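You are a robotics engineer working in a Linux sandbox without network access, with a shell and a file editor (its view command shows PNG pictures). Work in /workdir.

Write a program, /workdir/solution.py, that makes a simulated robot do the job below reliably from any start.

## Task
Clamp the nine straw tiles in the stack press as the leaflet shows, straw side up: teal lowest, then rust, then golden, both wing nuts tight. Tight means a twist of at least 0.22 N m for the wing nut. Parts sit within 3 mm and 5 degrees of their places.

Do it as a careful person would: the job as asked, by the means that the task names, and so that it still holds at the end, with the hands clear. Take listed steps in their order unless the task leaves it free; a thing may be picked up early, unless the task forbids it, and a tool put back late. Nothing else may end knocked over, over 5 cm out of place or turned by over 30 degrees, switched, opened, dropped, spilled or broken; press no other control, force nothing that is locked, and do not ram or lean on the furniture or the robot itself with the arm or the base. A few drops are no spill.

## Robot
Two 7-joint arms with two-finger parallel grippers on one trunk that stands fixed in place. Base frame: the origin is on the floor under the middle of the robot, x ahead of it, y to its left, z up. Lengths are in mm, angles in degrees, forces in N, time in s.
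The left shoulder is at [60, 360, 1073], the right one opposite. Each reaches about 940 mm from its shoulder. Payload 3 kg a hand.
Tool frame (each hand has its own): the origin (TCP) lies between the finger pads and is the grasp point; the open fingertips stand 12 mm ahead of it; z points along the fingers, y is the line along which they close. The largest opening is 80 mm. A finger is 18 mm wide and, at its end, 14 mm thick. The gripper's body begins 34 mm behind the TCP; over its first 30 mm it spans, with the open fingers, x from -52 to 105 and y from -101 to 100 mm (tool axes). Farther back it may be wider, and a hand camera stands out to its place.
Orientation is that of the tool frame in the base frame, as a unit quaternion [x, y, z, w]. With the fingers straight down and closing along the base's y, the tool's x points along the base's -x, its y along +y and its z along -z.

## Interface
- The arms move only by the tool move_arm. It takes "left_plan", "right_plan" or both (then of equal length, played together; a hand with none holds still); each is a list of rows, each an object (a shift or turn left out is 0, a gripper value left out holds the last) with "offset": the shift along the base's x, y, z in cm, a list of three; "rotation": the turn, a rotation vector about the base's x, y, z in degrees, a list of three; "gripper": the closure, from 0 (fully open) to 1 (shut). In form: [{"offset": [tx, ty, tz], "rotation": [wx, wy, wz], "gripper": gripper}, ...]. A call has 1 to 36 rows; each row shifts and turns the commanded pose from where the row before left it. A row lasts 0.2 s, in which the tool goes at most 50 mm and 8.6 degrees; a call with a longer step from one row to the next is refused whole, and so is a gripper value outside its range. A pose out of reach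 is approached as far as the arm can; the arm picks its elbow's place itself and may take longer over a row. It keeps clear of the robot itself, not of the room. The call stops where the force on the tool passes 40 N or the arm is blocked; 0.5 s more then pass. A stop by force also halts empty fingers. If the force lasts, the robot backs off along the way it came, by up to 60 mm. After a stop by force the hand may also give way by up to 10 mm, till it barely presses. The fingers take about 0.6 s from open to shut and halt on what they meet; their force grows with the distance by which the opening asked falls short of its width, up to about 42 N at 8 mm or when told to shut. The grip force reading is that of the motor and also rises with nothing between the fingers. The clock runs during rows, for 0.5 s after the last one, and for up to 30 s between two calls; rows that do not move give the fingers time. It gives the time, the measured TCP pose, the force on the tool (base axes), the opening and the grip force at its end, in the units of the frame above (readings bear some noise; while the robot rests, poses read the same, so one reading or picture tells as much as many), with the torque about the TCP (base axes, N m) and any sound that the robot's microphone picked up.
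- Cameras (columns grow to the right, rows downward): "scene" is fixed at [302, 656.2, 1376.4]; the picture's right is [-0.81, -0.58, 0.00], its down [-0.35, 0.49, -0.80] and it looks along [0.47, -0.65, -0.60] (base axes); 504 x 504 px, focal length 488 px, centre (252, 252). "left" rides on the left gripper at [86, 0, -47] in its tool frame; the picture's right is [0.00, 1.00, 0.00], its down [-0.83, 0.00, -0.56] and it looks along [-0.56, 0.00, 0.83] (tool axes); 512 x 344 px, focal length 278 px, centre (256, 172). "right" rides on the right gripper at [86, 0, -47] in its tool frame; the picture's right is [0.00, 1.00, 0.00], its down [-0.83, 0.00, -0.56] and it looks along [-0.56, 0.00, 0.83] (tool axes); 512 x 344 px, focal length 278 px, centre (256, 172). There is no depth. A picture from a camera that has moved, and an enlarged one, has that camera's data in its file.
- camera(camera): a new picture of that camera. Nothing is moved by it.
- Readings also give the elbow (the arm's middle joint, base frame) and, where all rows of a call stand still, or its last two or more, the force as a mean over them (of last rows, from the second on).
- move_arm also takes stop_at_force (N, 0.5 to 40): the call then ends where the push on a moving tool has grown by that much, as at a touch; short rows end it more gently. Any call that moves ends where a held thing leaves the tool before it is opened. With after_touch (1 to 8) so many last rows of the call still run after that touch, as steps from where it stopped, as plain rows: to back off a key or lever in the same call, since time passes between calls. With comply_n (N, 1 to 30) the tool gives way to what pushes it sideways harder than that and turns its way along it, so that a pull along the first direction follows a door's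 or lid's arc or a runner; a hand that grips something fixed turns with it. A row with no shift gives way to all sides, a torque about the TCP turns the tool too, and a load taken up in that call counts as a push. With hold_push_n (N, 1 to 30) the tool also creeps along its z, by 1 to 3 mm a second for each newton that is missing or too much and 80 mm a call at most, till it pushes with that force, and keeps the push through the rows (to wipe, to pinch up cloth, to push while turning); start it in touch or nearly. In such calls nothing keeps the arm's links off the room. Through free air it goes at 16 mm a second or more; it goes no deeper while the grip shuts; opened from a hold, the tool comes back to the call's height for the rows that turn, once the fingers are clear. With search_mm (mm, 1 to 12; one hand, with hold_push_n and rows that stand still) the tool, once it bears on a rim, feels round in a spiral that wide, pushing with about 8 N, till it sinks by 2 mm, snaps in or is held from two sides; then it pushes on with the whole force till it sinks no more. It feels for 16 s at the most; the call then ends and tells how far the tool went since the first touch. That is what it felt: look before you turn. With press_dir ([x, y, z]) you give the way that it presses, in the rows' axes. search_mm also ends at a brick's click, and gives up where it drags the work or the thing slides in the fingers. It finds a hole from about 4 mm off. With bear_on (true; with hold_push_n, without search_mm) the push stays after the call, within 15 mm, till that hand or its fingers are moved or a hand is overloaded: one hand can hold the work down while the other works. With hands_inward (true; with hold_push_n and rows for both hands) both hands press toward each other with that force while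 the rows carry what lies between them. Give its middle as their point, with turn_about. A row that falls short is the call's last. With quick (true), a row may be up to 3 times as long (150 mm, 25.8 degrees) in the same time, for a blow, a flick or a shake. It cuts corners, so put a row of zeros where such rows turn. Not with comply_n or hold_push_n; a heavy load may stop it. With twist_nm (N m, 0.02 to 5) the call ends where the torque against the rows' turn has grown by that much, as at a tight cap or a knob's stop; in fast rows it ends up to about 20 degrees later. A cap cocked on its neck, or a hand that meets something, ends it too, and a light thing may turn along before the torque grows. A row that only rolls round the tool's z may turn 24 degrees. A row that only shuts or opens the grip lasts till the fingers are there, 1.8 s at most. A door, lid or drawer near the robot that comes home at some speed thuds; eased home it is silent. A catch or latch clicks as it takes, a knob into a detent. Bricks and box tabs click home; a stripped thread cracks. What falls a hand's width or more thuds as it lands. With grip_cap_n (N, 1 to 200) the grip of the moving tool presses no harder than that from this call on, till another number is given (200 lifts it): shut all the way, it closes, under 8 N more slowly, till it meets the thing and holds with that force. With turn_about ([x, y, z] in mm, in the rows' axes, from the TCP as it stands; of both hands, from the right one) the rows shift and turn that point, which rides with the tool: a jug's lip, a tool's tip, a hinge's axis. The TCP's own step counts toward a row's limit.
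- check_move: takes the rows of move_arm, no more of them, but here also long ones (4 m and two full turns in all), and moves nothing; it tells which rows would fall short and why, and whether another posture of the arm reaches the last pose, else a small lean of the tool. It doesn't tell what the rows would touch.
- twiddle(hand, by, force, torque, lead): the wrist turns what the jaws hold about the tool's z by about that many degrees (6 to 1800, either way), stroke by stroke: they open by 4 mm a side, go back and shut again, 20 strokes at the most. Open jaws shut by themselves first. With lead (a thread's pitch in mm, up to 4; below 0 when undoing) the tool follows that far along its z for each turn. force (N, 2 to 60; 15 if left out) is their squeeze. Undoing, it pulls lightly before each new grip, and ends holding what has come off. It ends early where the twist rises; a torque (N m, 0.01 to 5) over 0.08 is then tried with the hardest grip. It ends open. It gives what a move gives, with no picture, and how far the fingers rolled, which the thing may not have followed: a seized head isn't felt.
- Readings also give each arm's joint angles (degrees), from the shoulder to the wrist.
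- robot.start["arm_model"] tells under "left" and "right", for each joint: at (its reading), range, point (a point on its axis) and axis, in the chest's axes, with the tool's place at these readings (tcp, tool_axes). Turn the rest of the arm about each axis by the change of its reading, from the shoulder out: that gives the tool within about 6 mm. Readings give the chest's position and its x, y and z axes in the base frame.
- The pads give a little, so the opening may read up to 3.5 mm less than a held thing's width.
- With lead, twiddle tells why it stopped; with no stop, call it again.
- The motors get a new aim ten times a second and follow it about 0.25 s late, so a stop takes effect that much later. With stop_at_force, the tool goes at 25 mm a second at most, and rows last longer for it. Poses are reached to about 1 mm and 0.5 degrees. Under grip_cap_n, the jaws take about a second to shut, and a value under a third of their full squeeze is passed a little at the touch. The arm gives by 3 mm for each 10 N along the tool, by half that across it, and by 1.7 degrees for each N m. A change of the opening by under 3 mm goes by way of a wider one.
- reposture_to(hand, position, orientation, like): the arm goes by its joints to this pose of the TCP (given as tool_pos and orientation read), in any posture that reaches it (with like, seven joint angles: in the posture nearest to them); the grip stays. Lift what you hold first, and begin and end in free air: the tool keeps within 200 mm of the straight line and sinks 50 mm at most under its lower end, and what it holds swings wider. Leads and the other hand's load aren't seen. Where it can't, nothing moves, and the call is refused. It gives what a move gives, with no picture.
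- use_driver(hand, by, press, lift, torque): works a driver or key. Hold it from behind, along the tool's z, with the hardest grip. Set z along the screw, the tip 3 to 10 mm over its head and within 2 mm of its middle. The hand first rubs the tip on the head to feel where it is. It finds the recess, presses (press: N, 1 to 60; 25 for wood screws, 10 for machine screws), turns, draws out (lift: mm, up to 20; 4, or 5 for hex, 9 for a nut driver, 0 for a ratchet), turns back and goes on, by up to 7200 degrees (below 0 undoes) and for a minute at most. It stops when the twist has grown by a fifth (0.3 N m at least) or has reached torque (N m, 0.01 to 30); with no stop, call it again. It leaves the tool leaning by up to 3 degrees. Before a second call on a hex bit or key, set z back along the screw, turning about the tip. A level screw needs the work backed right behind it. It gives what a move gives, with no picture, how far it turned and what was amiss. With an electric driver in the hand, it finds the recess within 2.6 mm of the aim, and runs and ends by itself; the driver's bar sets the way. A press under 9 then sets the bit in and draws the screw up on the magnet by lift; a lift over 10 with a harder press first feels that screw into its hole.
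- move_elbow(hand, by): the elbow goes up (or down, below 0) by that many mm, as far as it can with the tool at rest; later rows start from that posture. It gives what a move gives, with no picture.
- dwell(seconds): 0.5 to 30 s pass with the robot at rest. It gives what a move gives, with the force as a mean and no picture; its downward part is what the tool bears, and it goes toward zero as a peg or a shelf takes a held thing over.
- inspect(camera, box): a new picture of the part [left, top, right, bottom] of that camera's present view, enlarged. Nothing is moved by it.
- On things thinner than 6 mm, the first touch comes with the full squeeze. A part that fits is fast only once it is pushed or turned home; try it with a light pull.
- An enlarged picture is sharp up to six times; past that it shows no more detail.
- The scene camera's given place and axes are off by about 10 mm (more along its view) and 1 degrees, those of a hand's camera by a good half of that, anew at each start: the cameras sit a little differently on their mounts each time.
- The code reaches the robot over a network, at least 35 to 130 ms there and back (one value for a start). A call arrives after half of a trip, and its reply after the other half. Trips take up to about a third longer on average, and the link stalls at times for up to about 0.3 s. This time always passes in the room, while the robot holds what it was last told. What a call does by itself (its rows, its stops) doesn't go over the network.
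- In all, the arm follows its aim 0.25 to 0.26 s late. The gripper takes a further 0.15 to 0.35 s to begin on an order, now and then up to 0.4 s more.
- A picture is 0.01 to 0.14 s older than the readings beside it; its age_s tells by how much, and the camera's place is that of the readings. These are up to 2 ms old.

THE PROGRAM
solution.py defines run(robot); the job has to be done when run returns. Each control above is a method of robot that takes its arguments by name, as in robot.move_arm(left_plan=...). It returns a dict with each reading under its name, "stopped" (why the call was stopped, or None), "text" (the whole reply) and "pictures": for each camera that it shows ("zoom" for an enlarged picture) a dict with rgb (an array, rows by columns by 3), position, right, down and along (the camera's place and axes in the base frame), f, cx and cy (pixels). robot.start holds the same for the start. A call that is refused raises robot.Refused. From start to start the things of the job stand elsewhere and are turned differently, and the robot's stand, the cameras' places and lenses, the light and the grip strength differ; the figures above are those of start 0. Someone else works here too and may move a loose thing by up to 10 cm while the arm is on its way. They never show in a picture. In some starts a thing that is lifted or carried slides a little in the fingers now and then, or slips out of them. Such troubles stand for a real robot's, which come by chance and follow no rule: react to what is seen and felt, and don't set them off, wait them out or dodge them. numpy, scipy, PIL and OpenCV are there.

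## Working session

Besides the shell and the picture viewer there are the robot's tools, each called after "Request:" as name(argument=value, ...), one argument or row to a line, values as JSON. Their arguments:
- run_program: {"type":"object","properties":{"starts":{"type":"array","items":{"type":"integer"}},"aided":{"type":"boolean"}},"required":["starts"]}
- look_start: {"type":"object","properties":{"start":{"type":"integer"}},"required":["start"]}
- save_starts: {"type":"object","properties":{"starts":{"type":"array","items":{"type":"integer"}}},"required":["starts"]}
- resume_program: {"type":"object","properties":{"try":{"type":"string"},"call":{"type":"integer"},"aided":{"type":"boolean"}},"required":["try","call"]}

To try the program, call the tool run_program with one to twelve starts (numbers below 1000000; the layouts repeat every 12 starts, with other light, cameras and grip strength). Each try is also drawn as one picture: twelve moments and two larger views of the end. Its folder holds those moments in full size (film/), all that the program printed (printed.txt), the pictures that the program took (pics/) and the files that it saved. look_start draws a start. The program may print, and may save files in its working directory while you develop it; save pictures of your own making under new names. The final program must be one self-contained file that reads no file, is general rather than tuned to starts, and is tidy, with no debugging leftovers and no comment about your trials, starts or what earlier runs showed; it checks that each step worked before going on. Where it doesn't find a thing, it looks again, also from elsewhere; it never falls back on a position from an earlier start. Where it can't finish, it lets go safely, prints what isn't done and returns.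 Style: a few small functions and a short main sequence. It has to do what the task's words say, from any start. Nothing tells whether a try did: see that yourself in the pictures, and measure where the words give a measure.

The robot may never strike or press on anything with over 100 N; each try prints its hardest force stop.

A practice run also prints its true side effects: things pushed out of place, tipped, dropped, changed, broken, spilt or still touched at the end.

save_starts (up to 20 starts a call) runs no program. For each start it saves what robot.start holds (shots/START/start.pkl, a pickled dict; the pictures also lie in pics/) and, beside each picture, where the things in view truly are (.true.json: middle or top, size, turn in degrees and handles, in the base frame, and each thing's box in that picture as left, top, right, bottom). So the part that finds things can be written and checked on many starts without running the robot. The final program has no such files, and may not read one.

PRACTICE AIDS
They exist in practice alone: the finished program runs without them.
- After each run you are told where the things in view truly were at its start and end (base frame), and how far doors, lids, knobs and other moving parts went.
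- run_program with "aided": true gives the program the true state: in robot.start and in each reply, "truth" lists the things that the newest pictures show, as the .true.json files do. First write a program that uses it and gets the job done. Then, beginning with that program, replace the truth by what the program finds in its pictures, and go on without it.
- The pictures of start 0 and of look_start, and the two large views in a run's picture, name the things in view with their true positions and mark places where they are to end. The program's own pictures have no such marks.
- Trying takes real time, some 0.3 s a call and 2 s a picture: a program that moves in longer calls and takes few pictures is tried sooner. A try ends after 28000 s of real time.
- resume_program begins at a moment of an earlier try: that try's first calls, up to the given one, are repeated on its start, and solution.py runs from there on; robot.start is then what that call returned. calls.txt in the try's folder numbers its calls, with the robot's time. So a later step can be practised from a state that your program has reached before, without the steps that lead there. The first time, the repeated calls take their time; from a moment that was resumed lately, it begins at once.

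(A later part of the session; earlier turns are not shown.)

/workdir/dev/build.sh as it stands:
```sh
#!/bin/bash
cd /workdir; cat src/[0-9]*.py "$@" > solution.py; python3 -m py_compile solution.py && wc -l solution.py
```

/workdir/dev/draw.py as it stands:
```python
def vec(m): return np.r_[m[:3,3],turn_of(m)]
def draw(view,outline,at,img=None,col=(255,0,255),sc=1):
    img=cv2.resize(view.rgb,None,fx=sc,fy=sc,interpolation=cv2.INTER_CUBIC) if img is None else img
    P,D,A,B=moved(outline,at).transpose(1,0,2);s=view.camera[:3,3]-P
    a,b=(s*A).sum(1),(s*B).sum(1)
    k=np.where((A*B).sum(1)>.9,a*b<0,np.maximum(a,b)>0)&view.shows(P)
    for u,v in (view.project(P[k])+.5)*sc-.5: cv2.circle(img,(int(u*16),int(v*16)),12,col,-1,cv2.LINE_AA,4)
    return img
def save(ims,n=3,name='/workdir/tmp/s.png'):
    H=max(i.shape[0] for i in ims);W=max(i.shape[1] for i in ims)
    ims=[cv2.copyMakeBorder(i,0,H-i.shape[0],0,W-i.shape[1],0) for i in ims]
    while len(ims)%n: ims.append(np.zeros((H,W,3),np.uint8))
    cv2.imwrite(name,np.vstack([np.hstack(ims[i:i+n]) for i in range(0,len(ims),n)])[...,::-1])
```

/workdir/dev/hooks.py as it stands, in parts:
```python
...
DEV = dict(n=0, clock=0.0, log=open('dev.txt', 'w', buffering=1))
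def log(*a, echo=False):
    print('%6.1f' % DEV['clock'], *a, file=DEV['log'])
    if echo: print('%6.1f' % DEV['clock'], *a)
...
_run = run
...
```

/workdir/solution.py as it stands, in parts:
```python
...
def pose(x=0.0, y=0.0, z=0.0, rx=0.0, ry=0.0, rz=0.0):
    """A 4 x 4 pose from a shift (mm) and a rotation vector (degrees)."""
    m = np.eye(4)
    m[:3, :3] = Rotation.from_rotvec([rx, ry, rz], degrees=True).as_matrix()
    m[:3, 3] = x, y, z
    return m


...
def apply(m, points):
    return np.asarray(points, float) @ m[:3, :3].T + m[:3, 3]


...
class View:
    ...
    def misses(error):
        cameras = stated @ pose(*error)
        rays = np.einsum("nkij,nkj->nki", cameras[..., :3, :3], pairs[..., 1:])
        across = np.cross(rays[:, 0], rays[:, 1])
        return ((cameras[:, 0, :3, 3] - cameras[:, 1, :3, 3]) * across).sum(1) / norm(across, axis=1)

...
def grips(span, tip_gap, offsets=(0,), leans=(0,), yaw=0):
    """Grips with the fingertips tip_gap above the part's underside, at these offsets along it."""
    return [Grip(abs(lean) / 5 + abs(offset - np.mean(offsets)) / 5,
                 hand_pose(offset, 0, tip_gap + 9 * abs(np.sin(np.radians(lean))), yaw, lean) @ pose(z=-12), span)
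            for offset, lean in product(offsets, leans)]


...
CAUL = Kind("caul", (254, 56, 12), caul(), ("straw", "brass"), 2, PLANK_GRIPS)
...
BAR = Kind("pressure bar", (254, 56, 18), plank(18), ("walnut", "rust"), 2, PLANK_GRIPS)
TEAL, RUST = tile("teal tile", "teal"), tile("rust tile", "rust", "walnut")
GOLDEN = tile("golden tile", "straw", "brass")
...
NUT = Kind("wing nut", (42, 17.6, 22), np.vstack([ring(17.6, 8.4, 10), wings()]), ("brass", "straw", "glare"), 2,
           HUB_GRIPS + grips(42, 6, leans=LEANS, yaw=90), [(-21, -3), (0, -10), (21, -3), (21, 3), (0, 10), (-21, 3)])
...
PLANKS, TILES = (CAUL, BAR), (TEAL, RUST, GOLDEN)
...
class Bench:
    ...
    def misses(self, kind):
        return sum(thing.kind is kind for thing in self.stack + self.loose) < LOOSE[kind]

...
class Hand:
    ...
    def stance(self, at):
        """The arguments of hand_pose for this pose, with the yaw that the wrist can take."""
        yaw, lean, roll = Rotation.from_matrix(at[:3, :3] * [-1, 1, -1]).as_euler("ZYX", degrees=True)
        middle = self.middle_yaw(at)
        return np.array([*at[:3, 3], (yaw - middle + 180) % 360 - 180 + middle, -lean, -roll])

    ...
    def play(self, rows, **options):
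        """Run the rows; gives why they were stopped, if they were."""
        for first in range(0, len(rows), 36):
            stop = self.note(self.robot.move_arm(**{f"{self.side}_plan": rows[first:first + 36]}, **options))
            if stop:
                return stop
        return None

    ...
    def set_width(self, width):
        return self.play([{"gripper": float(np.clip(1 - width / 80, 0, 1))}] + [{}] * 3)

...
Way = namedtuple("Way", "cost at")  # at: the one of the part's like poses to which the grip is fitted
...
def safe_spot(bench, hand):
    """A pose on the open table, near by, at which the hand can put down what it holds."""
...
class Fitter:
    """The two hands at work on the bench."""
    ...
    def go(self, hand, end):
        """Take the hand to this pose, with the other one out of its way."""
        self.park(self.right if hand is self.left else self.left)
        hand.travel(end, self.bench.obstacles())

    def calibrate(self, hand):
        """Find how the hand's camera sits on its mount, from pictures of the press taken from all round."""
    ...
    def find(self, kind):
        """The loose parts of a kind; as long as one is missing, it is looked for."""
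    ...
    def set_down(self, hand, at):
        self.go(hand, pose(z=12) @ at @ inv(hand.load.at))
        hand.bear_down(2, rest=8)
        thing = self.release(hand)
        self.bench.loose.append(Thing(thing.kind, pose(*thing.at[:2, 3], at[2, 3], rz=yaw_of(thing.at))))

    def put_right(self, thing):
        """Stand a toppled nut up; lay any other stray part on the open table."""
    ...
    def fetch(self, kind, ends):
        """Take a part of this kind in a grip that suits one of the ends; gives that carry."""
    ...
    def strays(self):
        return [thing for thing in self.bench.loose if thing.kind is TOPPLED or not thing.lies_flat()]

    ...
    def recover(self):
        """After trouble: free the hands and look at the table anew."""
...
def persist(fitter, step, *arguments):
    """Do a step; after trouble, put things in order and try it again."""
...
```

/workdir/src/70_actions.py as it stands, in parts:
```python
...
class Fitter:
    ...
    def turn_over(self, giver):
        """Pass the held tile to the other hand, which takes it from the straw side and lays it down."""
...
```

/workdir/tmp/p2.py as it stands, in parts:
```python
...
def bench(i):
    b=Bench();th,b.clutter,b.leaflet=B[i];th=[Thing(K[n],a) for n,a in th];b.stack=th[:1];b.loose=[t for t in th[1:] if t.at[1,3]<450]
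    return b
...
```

```bash
cd /workdir; cat src/45_detect.py src/50_hand.py
```

```text
# ---------------------------------------------------------------- finding parts

# Surface tints: log(red / green) and log(blue / green), less those of the table.
TINTS = dict(table=(0, 0), shadow=(-0.35, -0.35), teal=(-0.65, 0.35), rust=(0.88, -0.44), straw=(0.44, -0.27),
             walnut=(0.65, -0.33), grey=(0.25, 0.24), brass=(0.46, -1.05), plywood=(0.41, 0.03))
STEP = 2
GRID = level_grid((530, 1130), (-600, 600), TABLE + 7, STEP)


def label_tints(view, grid):
    """A mask for each tint, as seen from above; and where the view shows anything."""
    def tint_of(colours):
        logs = np.log(colours + 8.0)
        return np.stack([logs[..., 0] - logs[..., 1], logs[..., 2] - logs[..., 1], logs[..., 1]], -1)

    pixels = tint_of(view.rgb[::4, ::4]).reshape(-1, 3)
    green = pixels[(pixels[:, :2] < -0.07).all(1)]
    table = np.median(green[green[:, 2] >= np.median(green[:, 2])], 0) if len(green) else np.zeros(3)
    colours, seen = view.from_above(grid)
    tint = tint_of(colours) - table
    nearest = norm(tint[..., None, :2] - np.array(list(TINTS.values())), axis=-1).argmin(-1)
    masks = {name: seen & (nearest == k) for k, name in enumerate(TINTS)}
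    masks["glare"] = masks["grey"] & (tint[..., 2] > 0.2)
    return masks, seen


def likeness(kind, masks):
    """How much each place looks like this kind of part; washed-out places count for a share."""
    washed = 0.5 * masks["glare"] + 0.3 * masks["plywood"]
    return np.max([washed * (kind not in PLANKS), *(masks[name] for name in kind.tints)], 0)


def stencil(kind, yaw, step):
    """Masks of a part's footprint and of a band round it, each summing to one."""
    half = int((norm(kind.size[:2]) / 2 + 16) / step)
    body = np.zeros((2 * half + 1,) * 2, np.uint8)
    corners = kind.footprint @ pose(rz=yaw)[:2, :2].T / step + half
    cv2.fillConvexPoly(body, np.rint(corners * 16).astype(np.int32), 1, shift=4)
    distance = cv2.distanceTransform(1 - body, cv2.DIST_L2, 3) * step
    inside, band = np.float32(cv2.erode(body, None)), np.float32((distance > 6) & (distance < 14))
    return inside / inside.sum(), band / band.sum()


def likely_places(kind, filled, crowded):
    """Poses at which the part's footprint is filled with its own tints and has free table round it."""
    every = 2 if kind.size[0] > 100 else 1
    grid, filled, crowded = (np.float32(layer[::every, ::every]) for layer in (GRID, filled, crowded))
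    yaws = np.arange(0, 360 / kind.turns, 4 if every > 1 else 15)
    scores = np.array([cv2.filter2D(filled, -1, inside) - cv2.filter2D(crowded, -1, band)
                       for inside, band in (stencil(kind, yaw, every * STEP) for yaw in yaws)])
    best, turn = scores.max(0), scores.argmax(0)
    while best.max() > 0.55:
        cell = np.unravel_index(best.argmax(), best.shape)
        guess = Thing(kind, pose(*grid[cell][:2], TABLE, rz=yaws[turn[cell]]))
        best[guess.covers(grid, 10)] = 0
        yield guess.at


def blobs(mask):
    """The numbered blobs of a mask, without their thin parts, and each one's area (mm^2)."""
    solid = cv2.morphologyEx(np.uint8(mask), cv2.MORPH_OPEN, np.ones((5, 5)))
    _, labels, stats, _ = cv2.connectedComponentsWithStats(solid)
    return labels, np.r_[0, stats[1:, cv2.CC_STAT_AREA] * STEP ** 2]


def bulky(mask, seen):
    """The blobs that are too large for small parts, or run out of the view."""
    labels, areas = blobs(mask)
    large = areas > 9000
    large[labels[cv2.dilate(np.uint8(~seen), None, borderValue=1) > 0]] = True
    return cv2.dilate(np.uint8(large[labels] & (labels > 0)), None, iterations=2) > 0


def explained(view, thing):
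    return thing.covers(GRID, 4) | hidden(view.camera[:3, 3], GRID - [0, 0, 7], thing.at, thing.kind.boxes[0])


def detect(view, kinds):
    """The parts that lie flat on the table; and masks of anything else, of white and of all that is seen."""
    masks, seen = label_tints(view, GRID)
    other, things = seen & ~masks["table"] & ~masks["shadow"], []
    for kind in kinds:
        free = other if kind.size[0] > 100 else other & ~bulky(other, seen)
        for guess in likely_places(kind, free * likeness(kind, masks), 0.8 * other + 0.3 * ~seen):
            at, share = fit(kind.outline, guess, [view], (6, 6, 1, 0.1, 0.1, min(20, 800 / kind.size[0])), 9)
            thing = Thing(kind, at)
            if share > (0.35 if kind is NUT else 0.5) and view.shows(thing.corners()).all() and at[1, 3] < 480:
                things.append(thing)
                other &= ~explained(view, thing)
    return things, other, masks["glare"], seen


def match_nut(view, guess):
    """How a nut near the guess rests: its kind, its pose and how well that matches.

    On the table it goes by the silhouette; on the bar, which looks too much like brass, by the edges."""
    if guess[2, 3] > TABLE + 20:
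        fits = [fit(NUT.outline, guess @ pose(rz=turn), [view], (8, 8, 0.7, 0.1, 0.1, 10), 10)
                for turn in range(-90, 90, 15)]
        return NUT, *max(fits, key=lambda found: found[1])
    x, y, z = guess[:3, 3]
    grid, eye = level_grid((x - 45, x + 45), (y - 45, y + 45), z + 8, 0.5), view.camera[:3, 3]
    masks, seen = label_tints(view, grid)
    _, labels = cv2.connectedComponents(np.uint8(masks["brass"] | masks["straw"]))
    blob = labels == np.bincount(labels[60:120, 60:120].ravel(), minlength=2)[1:].argmax() + 1

    def silhouette(at):
        mask = np.zeros(blob.shape, np.uint8)
        for solid in NUT_SOLIDS:
            rays = apply(at, solid) - eye
            cells = (eye + rays * (z + 8 - eye[2]) / rays[:, 2:] - grid[0, 0])[:, :2] / 0.5
            cv2.fillConvexPoly(mask, cv2.convexHull(np.int32(16 * cells)), 1, shift=4)
        return (mask > 0) & seen

    matches = [(NUT, guess, 0.0)]
    for (kind, rest), turn in product(NUT_RESTS, range(-90, 270, 4)):
        at = guess @ pose(rz=turn)
        shape = silhouette(at @ rest)
        if turn < 360 / kind.turns - 90 and blob.any() and shape.any():
            at = pose(*grid[blob].mean(0) - grid[shape].mean(0)) @ at
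            shape = silhouette(at @ rest)
            matches.append((kind, at, (shape & blob).sum() / (shape | blob).sum()))
    return max(matches, key=lambda match: match[2])


def fit_fallen(kind, guess, views):
    """A fallen part near the guess, and how well it matches; tiles and planks may lie aslant."""
    if kind is NUT:
        kind, at, share = match_nut(views[0], guess)
    elif kind is WASHER:
        at, share = fit(kind.outline, guess, views, (6, 6, 1, 0.1, 0.1, 1), 9)
    else:
        at, (pitch, roll) = pose(z=5) @ guess, 700 / kind.size[:2]
        for scale in (1, 0.5):
            at, share = fit(kind.outline, at, views, scale * np.array([6, 6, 8, roll, pitch, pitch]), 10 * scale)
    return Thing(kind, at), share


def leaflet_face(mask):
    """Points on the leaflet, which leans back from the straight front edge of its blob."""
    front = GRID[np.arange(len(mask)), mask.argmax(1)][mask.any(1)]
    if not len(front):
        return front

    def edge_at(yaw):
        local = apply(pose(rz=-yaw), front)
        return local[abs(local[:, 0] - np.percentile(local[:, 0], 10)) < 5]

    yaw = max(range(-40, 41), key=lambda yaw: len(edge_at(yaw)))
    (x, low, _), (_, high, _) = edge_at(yaw).min(0), edge_at(yaw).max(0)
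    face = level_grid((x, x + 200), (low - 3, high + 6), TABLE, 4).reshape(-1, 3)
    face[:, 2] += np.minimum(2.2 * (face[:, 0] - x) + 4, 275)
    return apply(pose(rz=yaw), face)


class Bench:
    """What is known of the table: the stack (base first), the loose parts, the leaflet and the height of any clutter."""

    def __init__(self):
        self.stack, self.loose = [], []
        self.clutter, self.leaflet = np.zeros(GRID.shape[:2]), np.zeros(GRID.shape[:2], bool)

    def strays(self):
        return [thing for thing in self.loose if thing.kind not in LOOSE or not thing.lies_flat()]

    def misses(self, kind):
        return sum(thing.kind is kind for thing in self.stack + self.loose) < LOOSE[kind] and not self.strays()

    def update(self, view):
        view = view.past(self.stack)
        things, other, white, seen = detect(view, LOOSE)
        for old in self.loose:
            replaced = any(new.covers(old.at[:3, 3], 5) for new in things)
            if not replaced and (not seen[old.covers(GRID, 12)].all() or other[old.covers(GRID, 0)].mean() > 0.8):
                things.append(old)
                other &= ~explained(view, old)
        self.loose = things
        labels, areas = blobs(other)
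        paper = (areas > 9000) & (np.bincount(labels[white], minlength=len(areas)) * STEP ** 2 > areas / 3)
        self.leaflet |= np.maximum.accumulate(paper[labels], axis=1)
        self.clutter[seen] = 55 * ((labels > 0) & (GRID[..., 0] > 570))[seen]

    def start_stack(self, at):
        self.stack = [Thing(BASE, pose(*at[:2, 3], TABLE, rz=yaw_of(at) % 180))]

    def find_fallen(self, views, kind):
        """Look for a part that has fallen over, or onto others, or onto the press."""
        known = self.loose + [thing for thing in self.stack if thing.kind is kind]
        free = ~np.any([self.leaflet, GRID[..., 1] > 480, *(thing.covers(GRID, 6) for thing in known)], 0)
        top = max(thing.at[2, 3] + thing.kind.size[2] for thing in self.stack if thing.kind not in (WASHER, NUT))
        levels = [(0, free), (top - TABLE, free & self.stack[0].covers(GRID, 0))]
        views, found = [view.past(self.stack) for view in views], []
        for view, shape, (height, where) in product(views, [kind] + [FLIPPED] * (kind in TILES), levels):
            masks, _ = label_tints(view, GRID + [0, 0, height + kind.size[2] - 7])
            own = where * likeness(shape, masks)
            found += [fit_fallen(shape, pose(z=height) @ guess, [view] + [v for v in views if v is not view])
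                      for guess in likely_places(shape, own, 0.3 * own)]
        thing, share = max(found, key=lambda match: match[1], default=(None, 0))
        if share > 0.55:
            self.loose.append(thing)
            self.clutter[thing.covers(GRID, 70)] = self.clutter[thing.covers(GRID, 70)].clip(0, 10)
            self.clutter[thing.covers(GRID, 8)] = 0

    def past_others(self, view, thing):
        return view.past([other for other in self.stack + self.loose if other is not thing])

    def measure_stack(self, view):
        """Move the stack, as one piece, to where the view shows it."""
        base, edges = self.stack[0], []
        for thing in self.stack:
            outline = moved(thing.kind.outline, thing.at)
            edges.append(outline[self.past_others(view, thing).shows(outline[:, 0])])
        at, share = fit(moved(np.vstack(edges), inv(base.at)), base.at, [view], (3, 3, 1, 0.02, 0.02, 0.5), 5)
        if share < 0.4:
            raise Trouble("the press is not where it was")
        change = pose(*at[:3, 3], rz=yaw_of(at)) @ inv(base.at)
        for thing in self.stack:
            thing.at = change @ thing.at

    def obstacles(self, but=None):
        """Points on everything that stands on the table."""
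        clutter = np.dstack([GRID[..., :2], TABLE + self.clutter])[::3, ::3]
        clutter = clutter[((self.clutter > 0) & ~self.leaflet)[::3, ::3]]
        return np.vstack([clutter, leaflet_face(self.leaflet)]
                         + [apply(thing.at, thing.kind.surface) for thing in self.stack + self.loose if thing is not but])


# ---------------------------------------------------------------- the hands

# The gripper behind its fingers, as boxes in the tool frame: body (two), lug, camera (two), its mount, wrist.
GRIPPER = [[(-24, -104, -50), (23, 104, -31)], [(-33, -104, -110), (33, 104, -50)],
           [(-55, -21, -110), (-24, 21, -40)], [(68, -17, -71), (109, 17, -53)], [(81, -17, -71), (103, 17, -44)],
           [(23, -25, -110), (109, 25, -71)], [(-60, -60, -260), (60, 60, -100)]]


def fingers(width):
    """Boxes round both fingers: their ends and their thicker roots."""
    right = np.array([[(-9, width / 2, -12), (9, width / 2 + 14, 12)],
                      [(-11, width / 2, -34), (11, width / 2 + 26, -12)]])
    return [*right, *np.sort(right * [1, -1, 1], axis=1)]


def clearance(at, boxes, points):
    """How far boxes that ride with the tool stay from the points, with the tool at this pose."""
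    local = apply(inv(at), points)
    boxes = np.array(boxes, float)
    near = ((local > boxes.min((0, 1)) - 30) & (local < boxes.max((0, 1)) + 30)).all(1)
    return distance_to(boxes, local[near])


class Hand:
    """One arm with its gripper and camera. load is the held part, with its pose in the tool frame."""

    def __init__(self, robot, side):
        self.robot, self.side, self.sign = robot, side, {"left": 1, "right": -1}[side]
        self.shoulder = np.add(robot.start["chest position"], robot.start["arm_model"][side]["point"][0])
        self.mount_error, self.height_error, self.load = np.eye(4), np.eye(4), None
        self.note(robot.start)

    def note(self, reply):
        self.at = self.height_error @ pose(*reply[f"{self.side}_tool_pos"])
        self.at[:3, :3] = Rotation.from_quat(reply[f"{self.side}_orientation"]).as_matrix()
        self.width = reply[f"{self.side}_width"]
        self.force = np.array(reply.get(f"{self.side}_mean force", reply[f"{self.side}_ft_force"]))
        self.moment, self.swivel = np.array(reply[f"{self.side}_moment"]), reply[f"{self.side}_joint angles"][2]
        return reply["stopped"]

    def look(self):
        picture = self.robot.camera(camera=self.side)["pictures"][self.side]
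        view = View(picture, [(self.at, box + [[-2], [2]]) for box in fingers(self.width + 2)])
        view.camera = self.height_error @ view.stated @ self.mount_error
        return view

    def middle_yaw(self, at):
        """The yaw at which the last joint is in the middle of its range."""
        x, y, _ = at[:3, 3] - self.shoulder
        return np.degrees(np.arctan2(y, x)) - 45 * self.sign

    def stance(self, at):
        """The arguments of hand_pose for this pose, with the yaw that the wrist can take."""
        yaw, lean, roll = Rotation.from_matrix(at[:3, :3] * [-1, 1, -1]).as_euler("ZYX", degrees=True)
        middle = self.middle_yaw(at)
        return np.array([*at[:3, 3], (yaw - middle + 180) % 360 - 180 + middle, -lean, -roll])

    def wrist_bend(self, at):
        """The angle from the forearm down to the tool, in the arm's upright plane and with the elbow up."""
        outward = (at[:3, 3] - self.shoulder) * [1, 1, 0]
        plane = np.array([outward / norm(outward), (0, 0, 1)])
        along, wrist = plane @ at[:3, 2], plane @ (apply(at, [0, 0, -207]) - self.shoulder)
        wrist += 88 * along[::-1] * [1, -1] / norm(along)
        elbow = np.arccos(min(1, (393 ** 2 - 327 ** 2 + wrist @ wrist) / (2 * 393 * norm(wrist))))
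        return np.degrees(np.arctan2(*wrist[::-1]) - elbow - np.arctan2(*along[::-1]))

    def spare_reach(self, at):
        """How much further the arm could stretch (mm); below 0 where it or its wrist cannot take the pose."""
        if abs(self.stance(at)[3] - self.middle_yaw(at)) > 150 or self.wrist_bend(at) < -10:
            return -1
        x, y, z = apply(inv(at), self.shoulder)
        return 714 - np.hypot(np.hypot(x, y) - 88, z + 207)

    def play(self, rows, **options):
        """Run the rows; gives why they were stopped, if they were."""
        for first in range(0, len(rows), 36):
            stop = self.note(self.robot.move_arm(**{f"{self.side}_plan": rows[first:first + 36]}, **options))
            if stop:
                return stop
        return None

    def between(self, start, end, step=40):
        a, b = self.stance(start), self.stance(end)
        return np.linspace(a, b, 2 + int(max(norm((b - a)[:3]) / step, norm((b - a)[3:]) / 7)))

    def move(self, end, step=40, **options):
        return self.play(rows_through(self.between(self.at, end, step)), **options)

    def settle(self, end, tolerance=0.6, point=(0, 0, 0)):
        """Go to the pose and trim a point of the tool, as finely as the joints' steps allow; gives its miss (mm)."""
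        for _ in range(6):
            miss = apply(end, point) - apply(self.at, point)
            if gap(self.at, end)[1] > 0.5 or norm(miss) > 20:
                stop = self.move(end, 25)
            elif norm(miss * [1, 1, 0.6]) > tolerance:
                stop = self.play([{"offset": (miss / 10).tolist()}, {}, {}])
            else:
                break
            if stop:
                raise Trouble(f"the {self.side} hand was stopped ({stop})")
        return norm(apply(end, point) - apply(self.at, point))

    def rise(self, height):
        return self.move(pose(z=height) @ self.at, 15)

    def bear_down(self, force, path=(), rest=3, **options):
        """Press down lightly while following a level path (mm, from where the hand is)."""
        steps = np.diff([(0, 0), *path], axis=0) / 10
        rows = [{}] * rest + [{"offset": [x, y, 0]} for x, y in steps.tolist()] + [{}] * 2
        return self.play(rows, hold_push_n=force, press_dir=[0, 0, -1], **options)

    def feel_in(self):
        """Feel round till the held part sits in its pocket or on its stud; tells whether it does."""
        return "sank" in (self.bear_down(4, search_mm=4) or "")

    def feel_wall(self, way):
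        """Slide the held tile in this level direction till it meets its pocket's wall; tells whether it does."""
        for _ in range(5):
            self.bear_down(4, [1.5 * way], rest=0)
            if self.force[:2] @ way < -5:
                self.bear_down(4, [-2 * way], rest=0)
                return True
        self.bear_down(4, [-3.75 * way, -7.5 * way], rest=0)
        return False

    def seat(self):
        """Stir the held tile till it sits in its pocket, against the walls at its lowest edges; tells whether it does."""
        ways = [axis[:2] * (1 if axis[2] < 0 else -1) for axis in (self.at @ self.load.at)[:3, :2].T]
        for width in (3.6, 5, 6.4):
            self.bear_down(4, [*circle(width - 1.2, count=9), *circle(width, count=11), (0, 0)], rest=7)
            if all(self.feel_wall(way) or self.feel_wall(-way) for way in ways):
                return True
        return False

    def wriggle_down(self):
        """Sink by a centimetre in small circles and swings, then give way to what pushes from the side."""
        force, moment, count = self.force, self.moment, np.arange(34)
        swell = np.minimum(1, np.minimum(count, count[::-1]) / 3)
        path = np.zeros((len(count), 6))
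        path[:, :4] = np.c_[1.5 * swell * np.cos(count * np.pi / 4), 1.5 * swell * np.sin(count * np.pi / 4),
                            -count / 3, 0.7 * swell * np.sin(count * np.pi / 3)]
        if not self.play(rows_through(self.stance(self.at) + path), stop_at_force=15):
            x, y, _ = np.clip(0.04 * (self.force - force), -0.2, 0.2).tolist()
            turn = float(np.clip(2.5 * (self.moment - moment)[2], -1, 1))
            self.play([{"offset": [x, y, 0], "rotation": [0, 0, turn]}, {}, {}])

    def roll(self, angle, step, **options):
        """Turn about the upright by this many degrees, in rows of about step degrees."""
        count = int(np.ceil(abs(angle) / step))
        return self.play([{"rotation": [0, 0, angle / count]}] * count + [{}] * 2, **options)

    def drawn_in(self, stance):
        """The stance, brought as much nearer to the shoulder as its reach asks."""
        inward = np.r_[self.shoulder[:2] - stance[:2], 0, 0, 0, 0]
        return stance + inward / norm(inward) * 1.2 * max(0, -self.spare_reach(hand_pose(*stance)))

    def travel(self, end, obstacles):
        """Go up as far as is needed to clear the obstacles, across, and down to the pose."""
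        if abs(self.swivel) > 25:
            self.note(self.robot.move_elbow(hand=self.side, by=100))
        boxes = GRIPPER + fingers(self.width)
        if self.load:
            corners = apply(self.load.at, corners_of(self.load.kind.boxes))
            boxes.append([corners.min(0), corners.max(0)])
        line = self.between(self.at, end, 30)
        for height in np.arange(TABLE + 50, 1150, 10):
            path = np.array([self.drawn_in(np.r_[x, y, max(z, height), turn]) for x, y, z, *turn in line])
            if all(clearance(hand_pose(*stance), boxes, obstacles) > 18 for stance in path):
                break
        stop = self.play(rows_through(self.between(self.at, hand_pose(*path[0]))) + rows_through(path))
        if stop or gap(self.at, hand_pose(*path[-1]))[0] > 10 or self.settle(end, 2) > 6:
            raise Trouble(f"the {self.side} hand did not get where it should ({stop})")

    def set_width(self, width):
        return self.play([{"gripper": float(np.clip(1 - width / 80, 0, 1))}] + [{}] * 3)

    def twist(self):
        """The torque about the upright, as a mean of several readings."""
        readings = []
        for _ in range(4):
            self.play([{}])
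            readings.append(self.moment[2])
        return np.mean(readings)


def rows_through(stances):
    """Rows from stance to stance, and a rest at the end."""
    poses = [hand_pose(*stance) for stance in stances]
    return [{"offset": ((b - a)[:3, 3] / 10).tolist(), "rotation": turn_of(b @ inv(a)).tolist()}
            for a, b in zip(poses, poses[1:])] + [{}] * 2
```

```bash
cd /workdir; cat src/60_plan.py src/80_nuts.py src/90_main.py
```

```text
# ---------------------------------------------------------------- choosing grips

OPEN_BY, SHUT = 10, 5
Way = namedtuple("Way", "cost at")  # at: the one of the part's like poses to which the grip is fitted
Carry = namedtuple("Carry", "cost hand grip thing start end final", defaults=[True])


def best_way(hand, kind, grip, at, obstacles, tilts):
    """The cheapest way for the hand to hold a part at this place, if there is any."""
    boxes, ways = GRIPPER + fingers(grip.span + OPEN_BY), []
    for turn, tilt in product(np.arange(kind.turns) * 360 / kind.turns, tilts):
        part = at @ pose(rz=turn) @ pose(z=0.5 * kind.size[1] * np.radians(abs(tilt)), rx=tilt)
        tool = part @ grip.tool
        spare = hand.spare_reach(tool)
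        room = clearance(tool, boxes, obstacles) if spare >= 0 else 0
        if room > 1.5:
            twist = abs(hand.stance(tool)[3] - hand.middle_yaw(tool))
            wallward = max(0, -apply(tool, [0, 0, -207])[1] - 420)
            cost = 40 / min(room, 10) + max(0, 12 - spare) / 2 + 3 * abs(tilt) + twist / 100 + wallward / 4
            ways.append(Way(cost, part))
    return min(ways, key=lambda way: way.cost, default=None)


def ways_at(hands, kind, at, obstacles, tilts=(0,)):
    """The best way for each hand and each numbered grip that works at this place."""
    floor = Thing(kind, at).corners()[:, 2].min()
    obstacles = obstacles[(obstacles[:, 2] > floor + 3) & (norm(obstacles[:, :2] - at[:2, 3], axis=1) < 300)]
    ways = {(hand, number): best_way(hand, kind, grip, at, obstacles, tilts)
            for hand in hands if norm(at[:3, 3] - hand.shoulder) < 1050 for number, grip in enumerate(kind.grips)}
    return {key: way for key, way in ways.items() if way}


def cheapest(thing, starts, ends):
    """The cheapest carry with a hand and a grip that work at both ends, if there is any."""
    carries = []
    for (hand, number), start in starts.items():
        if (hand, number) in ends:
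            grip, end = thing.kind.grips[number], ends[hand, number]
            carries.append(Carry(grip.cost + start.cost + end.cost, hand, grip, thing, start.at, end.at))
    return min(carries, key=lambda carry: carry.cost, default=None)


def lies_free(thing, obstacles, margin):
    return not thing.covers(obstacles, margin).any()


def free_spots(bench, thing, near):
    """Poses on the open table in front, square to the press, the nearest first."""
    obstacles, yaw = bench.obstacles(thing), yaw_of(bench.stack[0].at)
    places = level_grid((600, 800), (-360, 391), TABLE, 30).reshape(-1, 3)
    for place in sorted(places, key=lambda place: norm(place - near)):
        if lies_free(Thing(thing.kind, pose(*place, rz=yaw)), obstacles, 25):
            yield pose(*place, rz=yaw)


def plan_carry(bench, hands, thing, ends):
    """A carry straight to the press or, if that is better, to a spot from where there is one; else None."""
    obstacles = bench.obstacles(thing)
    starts = ways_at(hands, thing.kind, thing.at, obstacles)
    direct = cheapest(thing, starts, ends)
    limit = direct.cost - 25 if direct else np.inf
    if not starts or limit < min(way.cost for way in ends.values()) + 8:
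        return direct
    relays = []
    for spot in islice(free_spots(bench, thing, thing.at[:3, 3]), 80):
        there = ways_at(hands, thing.kind, spot, obstacles)
        first, second = cheapest(thing, starts, there), cheapest(thing, there, ends)
        if first and second and second.cost < limit:
            relays.append(first._replace(cost=first.cost + second.cost + 100, final=False))
        if len(relays) == 5:
            break
    return min(relays, key=lambda carry: carry.cost, default=direct)


def homeward(hand, thing):
    """The direction from a part to the hand's shoulder, as a yaw."""
    return hand.middle_yaw(thing.at) - 135 * hand.sign


def can_touch(hand, tool, obstacles):
    return (hand.spare_reach(tool) > 6 and apply(tool, corners_of(GRIPPER))[:, 2].min() > TABLE + 10
            and clearance(tool, GRIPPER + fingers(SHUT), obstacles) > 6)


def touches(hand, thing, obstacles):
    """Poses of the tool with the fingertips on top of a part, the handiest first."""
    offsets = (0, -0.25, 0.25)
    stances = product(offsets, offsets, range(-60, 61, 10), range(10, 46, 5), range(-90, 91, 30))
    for x, y, turn, lean, spin in sorted(stances, key=lambda stance: np.abs(stance) @ (80, 80, 0.5, 1, 1)):
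        tool = hand_pose(0, 0, 0, homeward(hand, thing) + turn, -lean) @ pose(rz=spin)
        tips = apply(tool, corners_of(fingers(SHUT)))
        contact = tips[tips[:, 2] < tips[:, 2].min() + 0.1].mean(0)
        tool = pose(*apply(thing.at, [x, y, 1] * thing.kind.size) - contact) @ tool
        if can_touch(hand, tool, obstacles):
            yield tool


def plan_drag(bench, hand, thing):
    """For a part that cannot be gripped where it lies: the tool's pose on it, and a shift to a better place."""
    obstacles, drags = bench.obstacles(thing), []
    for distance, turn in product(range(20, 151, 10), range(-90, 91, 15)):
        shift = apply(pose(rz=homeward(hand, thing) + turn), [distance, 0, 0])
        met = np.any([Thing(thing.kind, pose(*part) @ thing.at).covers(obstacles, 3)
                      for part in np.linspace(0.2 * shift, shift, 5)], 0)
        if not (obstacles[met, 2] > TABLE + 20).any() and thing.at[0, 3] + shift[0] > 600:
            drags.append((distance + abs(turn) / 3 + 200 * met.any(), *shift))
    shifts = (np.array(shift) for _, *shift in sorted(drags))
    shifts = (shift for shift in shifts
              if all(ways_at([hand], thing.kind, pose(*share * shift) @ thing.at, obstacles) for share in (1, 0.6)))
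    for shift, tool in product(islice(shifts, 5), islice(touches(hand, thing, obstacles), 20)):
        if all(can_touch(hand, pose(*part) @ tool, obstacles) for part in np.linspace(0.25 * shift, shift, 4)):
            return tool, shift[:2]
    raise Trouble(f"the {thing.kind.name} lies where it cannot be gripped")


def safe_spot(bench, hand):
    """A pose on the open table at which the hand can put down what it holds."""
    kind, obstacles = hand.load.kind, bench.obstacles()
    grip = Grip(0, inv(hand.load.at), hand.width)
    for spot, turn in product(free_spots(bench, hand.load, (600, 120 * hand.sign, TABLE)), (0, 180)):
        way = best_way(hand, kind, grip, spot @ pose(rz=turn), obstacles, (0,))
        if way and way.cost < 8:
            return way.at
    raise Trouble(f"there is no room for the {kind.name}")


# ---------------------------------------------------------------- the wing nuts

SNUG, TWISTS = 0.11, (0.2, 0.36, 0.36)  # N m; the last round tries that both nuts have stayed tight


class Screwing:
    """The work on one stud's nut, in half turns. tool is the pose at which the next stroke begins."""

    def __init__(self, fitter, x):
        self.fitter, self.x, self.tool = fitter, x, None
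        self.hand = fitter.nearer_hand(fitter.base @ pose(x))

    def start(self):
        """Set a nut on the stud and turn it on till it holds against a light pull."""
        fitter, hand = self.fitter, self.hand
        tip = pose(*apply(fitter.base, [self.x, 0, STUD_TIP]))
        tip = tip @ pose(rz=hand.middle_yaw(tip) + 110)
        carry = fitter.fetch(NUT, {(hand, number): Way(0, tip) for number in range(len(HUB_GRIPS))})
        place = inv(fitter.base) @ tip
        for _ in range(3):
            fitter.put(hand, place)
            hand.roll(-180, 12, hold_push_n=4)
            self.tool = hand.at @ inv(carry.grip.tool) @ pose(rz=180) @ HUB_GRIPS[-1].tool
            height = hand.at[2, 3]
            hand.move(pose(z=5) @ hand.at, 1)
            if hand.at[2, 3] < height + 1.5:
                fitter.bench.stack.append(fitter.release(hand, 56))
                return
        raise Trouble("the wing nut does not catch the thread")

    def grip(self):
        hand = self.hand
        hand.set_width(56)
        if gap(hand.at, self.tool)[0] > 10:
            self.fitter.go(hand, pose(z=25) @ self.tool)
        hand.settle(self.tool, 0.8)
        hand.set_width(0)
        if not 13 < hand.width < 22:
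            raise Trouble("the wing nut was missed")

    def note(self):
        """Work out the next grip from where the hand has got to."""
        hand = self.hand
        turned = hand.stance(self.tool)[3] - hand.stance(hand.at)[3]
        back = 180 * (hand.stance(hand.at)[3] < hand.middle_yaw(hand.at) - 60)
        self.tool = pose(*0.06 * hand.force[:2], -PITCH * turned / 360) @ self.tool @ pose(rz=turned - back)

    def run_down(self, strokes, step):
        """Turn on by so many half turns, in rows of step degrees; tells whether the nut has come to bear."""
        hand, stop = self.hand, None
        for _ in range(strokes):
            if not stop:
                self.grip()
                stop = hand.roll(hand.middle_yaw(hand.at) - 90 - hand.stance(hand.at)[3], step, twist_nm=SNUG)
                self.note()
        self.leave()
        return bool(stop)

    def tighten(self, twist):
        """Turn on in small steps till the nut withstands this twist."""
        hand = self.hand
        self.grip()
        for _ in range(200):
            hand.roll(-1.5, 1.5)
            if hand.moment[2] > twist and hand.twist() > twist:
                self.note()
                return self.leave()
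            if hand.stance(hand.at)[3] < hand.middle_yaw(hand.at) - 120:
                self.note()
                self.grip()
        self.note()
        raise Trouble("the wing nut does not get tight")

    def leave(self):
        self.hand.set_width(56)
        self.hand.rise(HOVER)

    def is_down(self):
        nut = self.tool @ inv(HUB_GRIPS[-1].tool)
        return nut[2, 3] < TABLE + BAR_TOP + WASHER.size[2] + 3


# ---------------------------------------------------------------- the job

def layers():
    """The parts in the leaflet's order, each with its place: along the press and above the table."""
    z = BASE.size[2]
    for kind in (TEAL, CAUL, RUST, CAUL, GOLDEN, BAR, WASHER):
        for x in POCKETS if kind in TILES else STUDS if kind is WASHER else (0,):
            yield kind, x, z
        z += kind.size[2]


def persist(fitter, step, *arguments):
    """Do a step; after trouble, put things in order and try it again."""
    for attempt in range(8):
        try:
            if attempt:
                fitter.recover()
            return step(*arguments)
        except (Trouble, fitter.left.robot.Refused) as trouble:
            last = trouble
    raise Trouble(last)


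def clamp(fitter):
    """Screw both nuts down evenly, so that the bar stays level, and tighten them in turn."""
    nuts = [Screwing(fitter, x) for x in STUDS]
    for nut in nuts:
        persist(fitter, nut.start)
        persist(fitter, nut.run_down, 8, 10)
    for _ in range(6):
        if all([persist(fitter, nut.run_down, 1, 6) for nut in nuts]):
            break
    for twist, nut in product(TWISTS, nuts):
        persist(fitter, nut.tighten, twist)
    if not all(nut.is_down() for nut in nuts):
        raise Trouble("a wing nut has got tight above its seat")


def run(robot):
    fitter = Fitter(robot)
    try:
        for hand in fitter.hands:
            persist(fitter, fitter.calibrate, hand)
        for layer in layers():
            persist(fitter, fitter.add, *layer)
        clamp(fitter)
        print("The nine tiles are in the press, and both wing nuts are tight.")
    except Trouble as trouble:
        stacked = [thing.kind for thing in fitter.bench.stack]
        left_over = [f"{count - stacked.count(kind)} x {kind.name}" for kind, count in LOOSE.items()
                     if stacked.count(kind) < count]
        print(f"Not done: {trouble}. The press is not clamped. Parts not on it: {', '.join(left_over) or 'none'}.")
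    fitter.let_go()
```

```bash
cd /workdir; cat src/70_actions.py
```

```text
# ---------------------------------------------------------------- handling the parts

HOVER = 45
TILTS = {BAR: (0, -2, 2, -3, 3), CAUL: (0, -2, 2, -4, 4), **{kind: (0, -3, 3, -6, 6) for kind in (*TILES, WASHER)}}


class Fitter:
    """The two hands at work on the bench."""

    def __init__(self, robot):
        self.bench = Bench()
        self.left, self.right = self.hands = Hand(robot, "left"), Hand(robot, "right")

    @property
    def base(self):
        return self.bench.stack[0].at

    def other(self, hand):
        return self.right if hand is self.left else self.left

    def nearer_hand(self, at):
        return min(self.hands, key=lambda hand: norm(at[:3, 3] - hand.shoulder))

    def park(self, hand):
        home = hand_pose(400, 340 * hand.sign, 960)
        if gap(hand.at, home)[0] > 20:
            hand.travel(home, self.bench.obstacles())

    def go(self, hand, end):
        """Take the hand to this pose, with the other one out of its way."""
        self.park(self.other(hand))
        hand.travel(end, self.bench.obstacles())

    def calibrate(self, hand):
        """Find how the hand's camera sits on its mount, from pictures of the press taken from all round."""
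        views, s = [], hand.sign
        hand.height_error = np.eye(4)
        hand.set_width(80)
        for stance in [(640, 60 * s, 1030), (650, 40 * s, 900, 0, 20), (720, 30 * s, 930, 70 * s, -15),
                       (710, 70 * s, 930, 0, -10, 15 * s), (740, 90 * s, 910, -90 * s, 10),
                       (760, 90 * s, 920, -130 * s, -20)]:
            self.go(hand, hand_pose(*stance))
            views.append(hand.look())
        hand.mount_error, matches = find_mount_error(views, TABLE)
        for view in views:
            view.camera = view.stated @ hand.mount_error
        fits = [fit(BASE.outline, base.at, views, (3, 3, 4, 0.05, 0.05, 1), 5) for base in detect(views[0], [BASE])[0]]
        at, share = max(fits, key=lambda found: found[1], default=(None, 0))
        if matches < 60 or share < 0.7:
            raise Trouble("the press was not found")
        hand.height_error = pose(z=TABLE - at[2, 3])
        self.bench.start_stack(at)
        self.bench.update(views[0])
        self.survey(590, 280 * s)

    def survey(self, x, y):
        hand = self.left if y > 0 else self.right
        hand.set_width(80)
        self.go(hand, hand_pose(x, y, 1080))
        view = hand.look()
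        self.bench.update(view)
        return view

    def find(self, kind):
        """As long as a part of this kind is missing, look for it, from one place after another."""
        side, views = 1 if kind in PLANKS else -1, []
        for x, y in [(590, 280), (590, 20), (590, -280), (700, 380), (680, 150)]:
            if self.bench.misses(kind):
                views.append(self.survey(x, y * side))
        if self.bench.misses(kind):
            self.bench.find_fallen(views, kind)

    def drag(self, thing):
        """Draw a part over the table with the fingertips."""
        hand = self.nearer_hand(thing.at)
        tool, shift = plan_drag(self.bench, hand, thing)
        hand.set_width(SHUT)
        self.go(hand, pose(z=10) @ tool)
        hand.bear_down(8, np.linspace((0, 0), shift, 25), rest=8)
        hand.rise(HOVER)
        self.bench.loose.remove(thing)
        self.survey(590, np.clip(thing.at[1, 3], -280, 280))

    def approach(self, carry):
        """Hover over a loose part and measure it; gives the carry, trimmed, if the part lies about as expected."""
        hand, thing, kind, expected = carry.hand, carry.thing, carry.thing.kind, carry.thing.at
        hand.set_width(carry.grip.span + OPEN_BY)
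        self.go(hand, pose(z=HOVER) @ carry.start @ carry.grip.tool)
        view, turn = self.bench.past_others(hand.look(), thing), 200 / kind.size[0]
        if kind in (NUT, TOPPLED):
            thing.kind, thing.at, share = match_nut(view, expected)
        if thing.kind is not TOPPLED:
            spread = (5, 5, 0.7, 0.1, 0.1, turn) if tilt_of(thing.at) < 3 else (4, 4, 3, 4, min(4, turn), turn)
            thing.at, share = fit(thing.kind.outline, thing.at, [view], spread, 7)
        if share < 0.6:
            self.bench.loose.remove(thing)
            raise Trouble(f"the {kind.name} is not where it was")
        distance, angle = gap(expected, thing.at)
        if thing.kind is kind and distance < 12 and angle < 15:
            return carry._replace(start=thing.at @ inv(expected) @ carry.start)
        return None

    def take(self, carry):
        hand, grip, thing, kind = carry.hand, carry.grip, carry.thing, carry.thing.kind
        self.bench.loose.remove(thing)
        tool = carry.start @ grip.tool
        hand.settle(pose(z=kind.size[2] + 4) @ tool, 1)
        if not hand.move(tool, 5, stop_at_force=5):
            hand.settle(tool, 0.8)
        elif gap(hand.at, tool)[0] > 3.5:
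            raise Trouble("the fingers met something")
        narrowest = 8 if kind in (NUT, TOPPLED) else grip.span - 4.5
        if hand.set_width(0) or not narrowest < hand.width < grip.span + 2:
            raise Trouble(f"the {kind.name} was missed")
        aside = (inv(tool) @ hand.at)[:3, 3]
        hand.load = Thing(kind, inv(grip.tool @ pose(x=aside[0], z=aside[2])))
        hand.rise(HOVER)
        if hand.width < 8:
            raise Trouble(f"the {kind.name} has slipped out")

    def check_load(self, hand, view):
        """See that the part has not slid in the fingers (a plank may droop); gives it as a thing in the room."""
        kind, expected = hand.load.kind, hand.at @ hand.load.at
        searches = [((6, 0.5, 6, 0.3, 6, 0.5), 8)] if kind in PLANKS else [((r, 0.5, r, 0.3, 1, 0.5), r + 1) for r in (2, 7)]
        fits = [fit(kind.outline, expected, [view.past(self.bench.stack)], *search) for search in searches]
        at, share = max(fits, key=lambda found: found[1])
        points = kind.outline[view.shows(apply(expected, kind.outline[:, 0])), 0]
        slide = np.median(norm(view.project(apply(at, points)) - view.project(apply(expected, points)), axis=1))
        if hand.width < 10 or share < 0.5 or (slide > 7 and kind not in PLANKS):
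            raise Trouble(f"the {kind.name} has slipped")
        if kind in PLANKS:
            hand.load.at = inv(hand.at) @ at
        return Thing(kind, hand.at @ hand.load.at)

    def release(self, hand, width=0):
        hand.set_width(max(width, hand.width + OPEN_BY))
        thing, hand.load = Thing(hand.load.kind, hand.at @ hand.load.at), None
        hand.rise(HOVER)
        return thing

    def set_down(self, hand, at):
        self.go(hand, pose(z=12) @ at @ inv(hand.load.at))
        hand.bear_down(3, rest=16)
        thing = self.release(hand)
        self.bench.loose.append(Thing(thing.kind, pose(*thing.at[:2, 3], at[2, 3], rz=yaw_of(thing.at))))

    def put_right(self, thing):
        """Stand a toppled nut up, turn a tile over, or lay a stray part on the open table."""
        ways = ways_at(self.hands, thing.kind, thing.at, self.bench.obstacles(thing), TILTS.get(thing.kind, (0,)))
        carry = cheapest(thing, ways, ways)
        if carry is None:
            self.drag(thing)
        elif carry := self.approach(carry):
            self.take(carry)
            if carry.grip is TOPPLED.grips[0]:
                self.stand_up(carry.hand)
            elif carry.grip is FLIPPED.grips[0]:
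                self.turn_over(carry.hand)
            else:
                self.set_down(carry.hand, safe_spot(self.bench, carry.hand))

    def turn_over(self, giver):
        """Pass the held tile to the other hand, which takes it from the straw side and lays it down."""
        taker = self.other(giver)
        apart = {hand: hand_pose(620, 250 * hand.sign, 1000) for hand in self.hands}
        facing = {hand: hand_pose(640, 10.5 * hand.sign, 1000, 0, -45 * hand.sign, 90 * hand.sign) for hand in self.hands}
        taker.set_width(70)
        for hand in (giver, taker):
            hand.travel(apart[hand], self.bench.obstacles())
            hand.settle(facing[hand] @ pose(z=-60))
        for hand in (giver, taker):
            hand.settle(facing[hand])
        taker.set_width(0)
        if taker.width < 40:
            raise Trouble("the tile was not handed over")
        giver.set_width(70)
        giver.load, taker.load = None, Thing(FLIPPED, inv(FLIPPED.grips[0].tool))
        for hand in (giver, taker):
            hand.settle(facing[hand] @ pose(z=-60), 5)
            hand.settle(apart[hand], 5)
        self.set_down(taker, safe_spot(self.bench, taker))
        self.bench.loose.pop()

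    def stand_up(self, hand):
        """Set the held nut upright on the pressure bar, where the hand has room to lie level."""
        hand.load = Thing(NUT, hand.load.at @ NEARLY_UPRIGHT)
        spot = self.base @ pose(35 * hand.sign, 0, BAR_TOP, rz=180 + 20 * hand.sign)
        above = hand_pose(*spot[:2, 3], 940, hand.stance(spot @ inv(hand.load.at))[3])
        self.go(hand, above)
        self.set_down(hand, spot)
        self.go(hand, above)

    def fetch(self, kind, ends):
        """Take a part of this kind in a grip that suits one of the ends; gives that carry."""
        if not ends:
            raise Trouble(f"the place for the {kind.name} cannot be reached")
        for _ in range(12):
            self.find(kind)
            if self.bench.strays():
                self.put_right(self.bench.strays()[0])
                continue
            things = [thing for thing in self.bench.loose if thing.kind is kind]
            if not things:
                raise Trouble(f"no {kind.name} was found")
            carries = filter(None, (plan_carry(self.bench, self.hands, thing, ends) for thing in things))
            carry = min(carries, key=lambda carry: carry.cost, default=None)
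            if carry and carry.final and kind in PLANKS:
                self.preview(carry)
            if carry is None:
                self.drag(things[0])
            elif carry := self.approach(carry):
                self.take(carry)
                if carry.final:
                    return carry
                self.set_down(carry.hand, carry.end)
        raise Trouble(f"no {kind.name} could be taken")

    def preview(self, carry):
        """Measure the press from where the hand will hold a plank, since that will hide it."""
        self.go(carry.hand, pose(z=TABLE + STUD_TIP + 14 - carry.end[2, 3]) @ carry.end @ carry.grip.tool)
        self.bench.measure_stack(carry.hand.look())

    def aim(self, hand, place):
        """Hold the part just over its pocket or stud; gives the tool's pose with the part at its place."""
        kind = hand.load.kind
        entry = BEAD + 3 if kind in TILES else STUD_TIP + 4 - place[2, 3]
        self.go(hand, pose(z=max(HOVER, entry + 10)) @ self.base @ place @ inv(hand.load.at))
        view = hand.look()
        held = self.check_load(hand, view)
        if kind not in PLANKS:
            self.bench.measure_stack(view.past([held]))
        tool = self.base @ place @ inv(hand.load.at)
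        if hand.spare_reach(tool) < -3 or clearance(tool, GRIPPER, self.bench.obstacles()) == 0:
            raise Trouble(f"the {kind.name} sits badly in the fingers")
        hand.settle(pose(z=entry) @ tool, point=hand.load.at[:3, 3])
        return tool

    def lower(self, hand, tool):
        """Bring the held part down into its place; tells whether it got there."""
        def short():
            return (hand.at @ hand.load.at - tool @ hand.load.at)[2, 3]

        if hand.load.kind in PLANKS:
            for _ in range(4):
                if short() > 2.5:
                    hand.wriggle_down()
                    hand.move(pose(z=-short() - 2) @ hand.at, 3, stop_at_force=8)
        elif not (hand.seat() if hand.load.kind in TILES else hand.feel_in()):
            return False
        return short() < 2.5

    def put(self, hand, place):
        for _ in range(3):
            if self.lower(hand, self.aim(hand, place)):
                return
        raise Trouble(f"the {hand.load.kind.name} does not go down")

    def check_placed(self, hand, thing):
        """See that the part lies at its place; if not, it counts as loose again."""
        view = hand.look()
        self.bench.stack.append(thing)
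        self.bench.measure_stack(view)
        at, share = fit(thing.kind.outline, thing.at, [self.bench.past_others(view, thing)], (4, 4, 0.3, 1, 1, 5), 7)
        distance, angle = gap(thing.at, at)
        if share < 0.5 or distance > 3.5 or (angle > 4 and thing.kind is not WASHER):
            self.bench.stack.remove(thing)
            self.bench.loose.append(Thing(thing.kind, pose(*at[:3, 3], rz=yaw_of(at))))
            raise Trouble(f"the {thing.kind.name} does not lie right")

    def add(self, kind, x, z):
        """Put one part on the stack, x along the press and z above the table."""
        base = self.base
        carry = self.fetch(kind, ways_at(self.hands, kind, base @ pose(x, 0, z), self.bench.obstacles(), TILTS[kind]))
        hand = carry.hand
        self.put(hand, inv(base) @ carry.end)
        self.release(hand)
        self.check_placed(hand, Thing(kind, self.base @ pose(x, 0, z)))

    def recover(self):
        """After trouble: free the hands and look at the table anew."""
        for hand in [hand for hand in self.hands if hand.at[0, 3] > 500]:
            if hand.load and hand.width > 8:
                self.set_down(hand, safe_spot(self.bench, hand))
            hand.load = None
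            hand.set_width(max(hand.width, 30) + OPEN_BY)
            hand.rise(HOVER)
            self.survey(590, np.clip(hand.at[1, 3], -280, 280))
            if len(self.bench.stack) == 1:
                self.calibrate(hand)  # the bare base may have been moved

    def let_go(self):
        """Lay down whatever is held where it is, and take the hands clear."""
        for hand in self.hands:
            with suppress(Trouble, hand.robot.Refused):
                if hand.load:
                    hand.move(pose(z=TABLE - hand.at[2, 3]) @ hand.at, 10, stop_at_force=4)
                    self.release(hand)
                hand.set_width(max(hand.width, 50))
                self.park(hand)
```

```bash
cd /workdir; cat > dev/x.py <<'EOF'

def anyhow(F, kind): return {key: Way(0, None) for key in product(F.hands, range(len(kind.grips)))}
def topple(F, n):
    global BAR_TOP
    BAR_TOP = 70
    for layer in ((CAUL, 0, 24), (CAUL, 0, 38), (BAR, 0, 52)): persist(F, F.add, *layer)
    for k in range(6):
        def step():
            c = F.fetch(NUT, {key: Way(0, None) for key in product(F.hands, (0, 1))}); h = c.hand
            log('GOT IT', k, echo=True)
            if k == 5: return F.set_down(h, safe_spot(F.bench, h))
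            h.play([{'rotation': [5, 5 * (-1) ** k, 0]}] * (1 + k % 3) + [{}])
            h.set_width(40); h.load = None; log('dropped', k)
        persist(F, step); F.recover()
def clear(F, kind, on):
    def again():
        for _ in range(5):
            F.find(kind)
            if not F.bench.strays(): break
            F.put_right(F.bench.strays()[0])
        log('CLEARED' if not F.bench.misses(kind) and not F.bench.strays() else 'MISSING', kind.name, on, echo=True)
    persist(F, again)
def heaps(F, n):
    rng = np.random.default_rng(n); F.preview = lambda c: None
    for k, (kind, on) in enumerate([(TEAL, 'flip'), (RUST, 'base'), (GOLDEN, 'tile'), (TEAL, 'edge'), (CAUL, 'plank'), (RUST, 'tile'), (GOLDEN, 'flip')]):
        def step():
            ends = {key: w for key, w in anyhow(F, kind).items() if abs(F.hands[0].stance(kind.grips[key[1]].tool)[4]) < (1 if on == 'flip' else 11) and (on != 'flip' or abs(kind.grips[key[1]].tool[0, 3]) < 1)}
            c = F.fetch(kind, ends); h = c.hand
            if on == 'flip': return F.turn_over(h)
            others = sorted([t for t in F.bench.loose if t.kind in (PLANKS if on == 'plank' else TILES)], key=lambda t: norm(t.at[:2, 3] - [680, 250 * h.sign]))
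            a = rng.uniform(0, 6.3)
            xy = {'base': apply(F.base, [rng.uniform(-50, 0), rng.uniform(-8, 8), 0])[:2], 'edge': apply(F.base, [-20, 55, 0])[:2], 'plank': others[0].at[:2, 3] + [35, 10]}.get(on, others[0].at[:2, 3] + rng.uniform(22, 36) * np.array([np.cos(a), np.sin(a)]))
            part = h.at @ h.load.at
            F.go(h, pose(*xy - part[:2, 3], 45) @ h.at); h.set_width(80); h.load = None; log('dropped', kind.name, on, xy)
        persist(F, step); F.recover(); clear(F, kind, on)
def main(robot):
    n = int(os.getcwd().split('start')[-1])
    if not 100 <= n < 300: return _run(robot)
    F = Fitter(robot); DEV['limit'] = 1800
    try:
        for h in F.hands: F.calibrate(h)
        (topple if n < 200 else heaps)(F, n)
    except Trouble: log('GAVE UP', echo=True)
DEV['main'] = main
EOF
dev/build.sh dev/hooks.py dev/x.py; python3 - <<'EOF'
import sys; sys.path.insert(0,'/workdir')
import os; os.chdir('/workdir/tmp')
import solution
print('ok')
EOF
```

```text
1489 solution.py
ok
```

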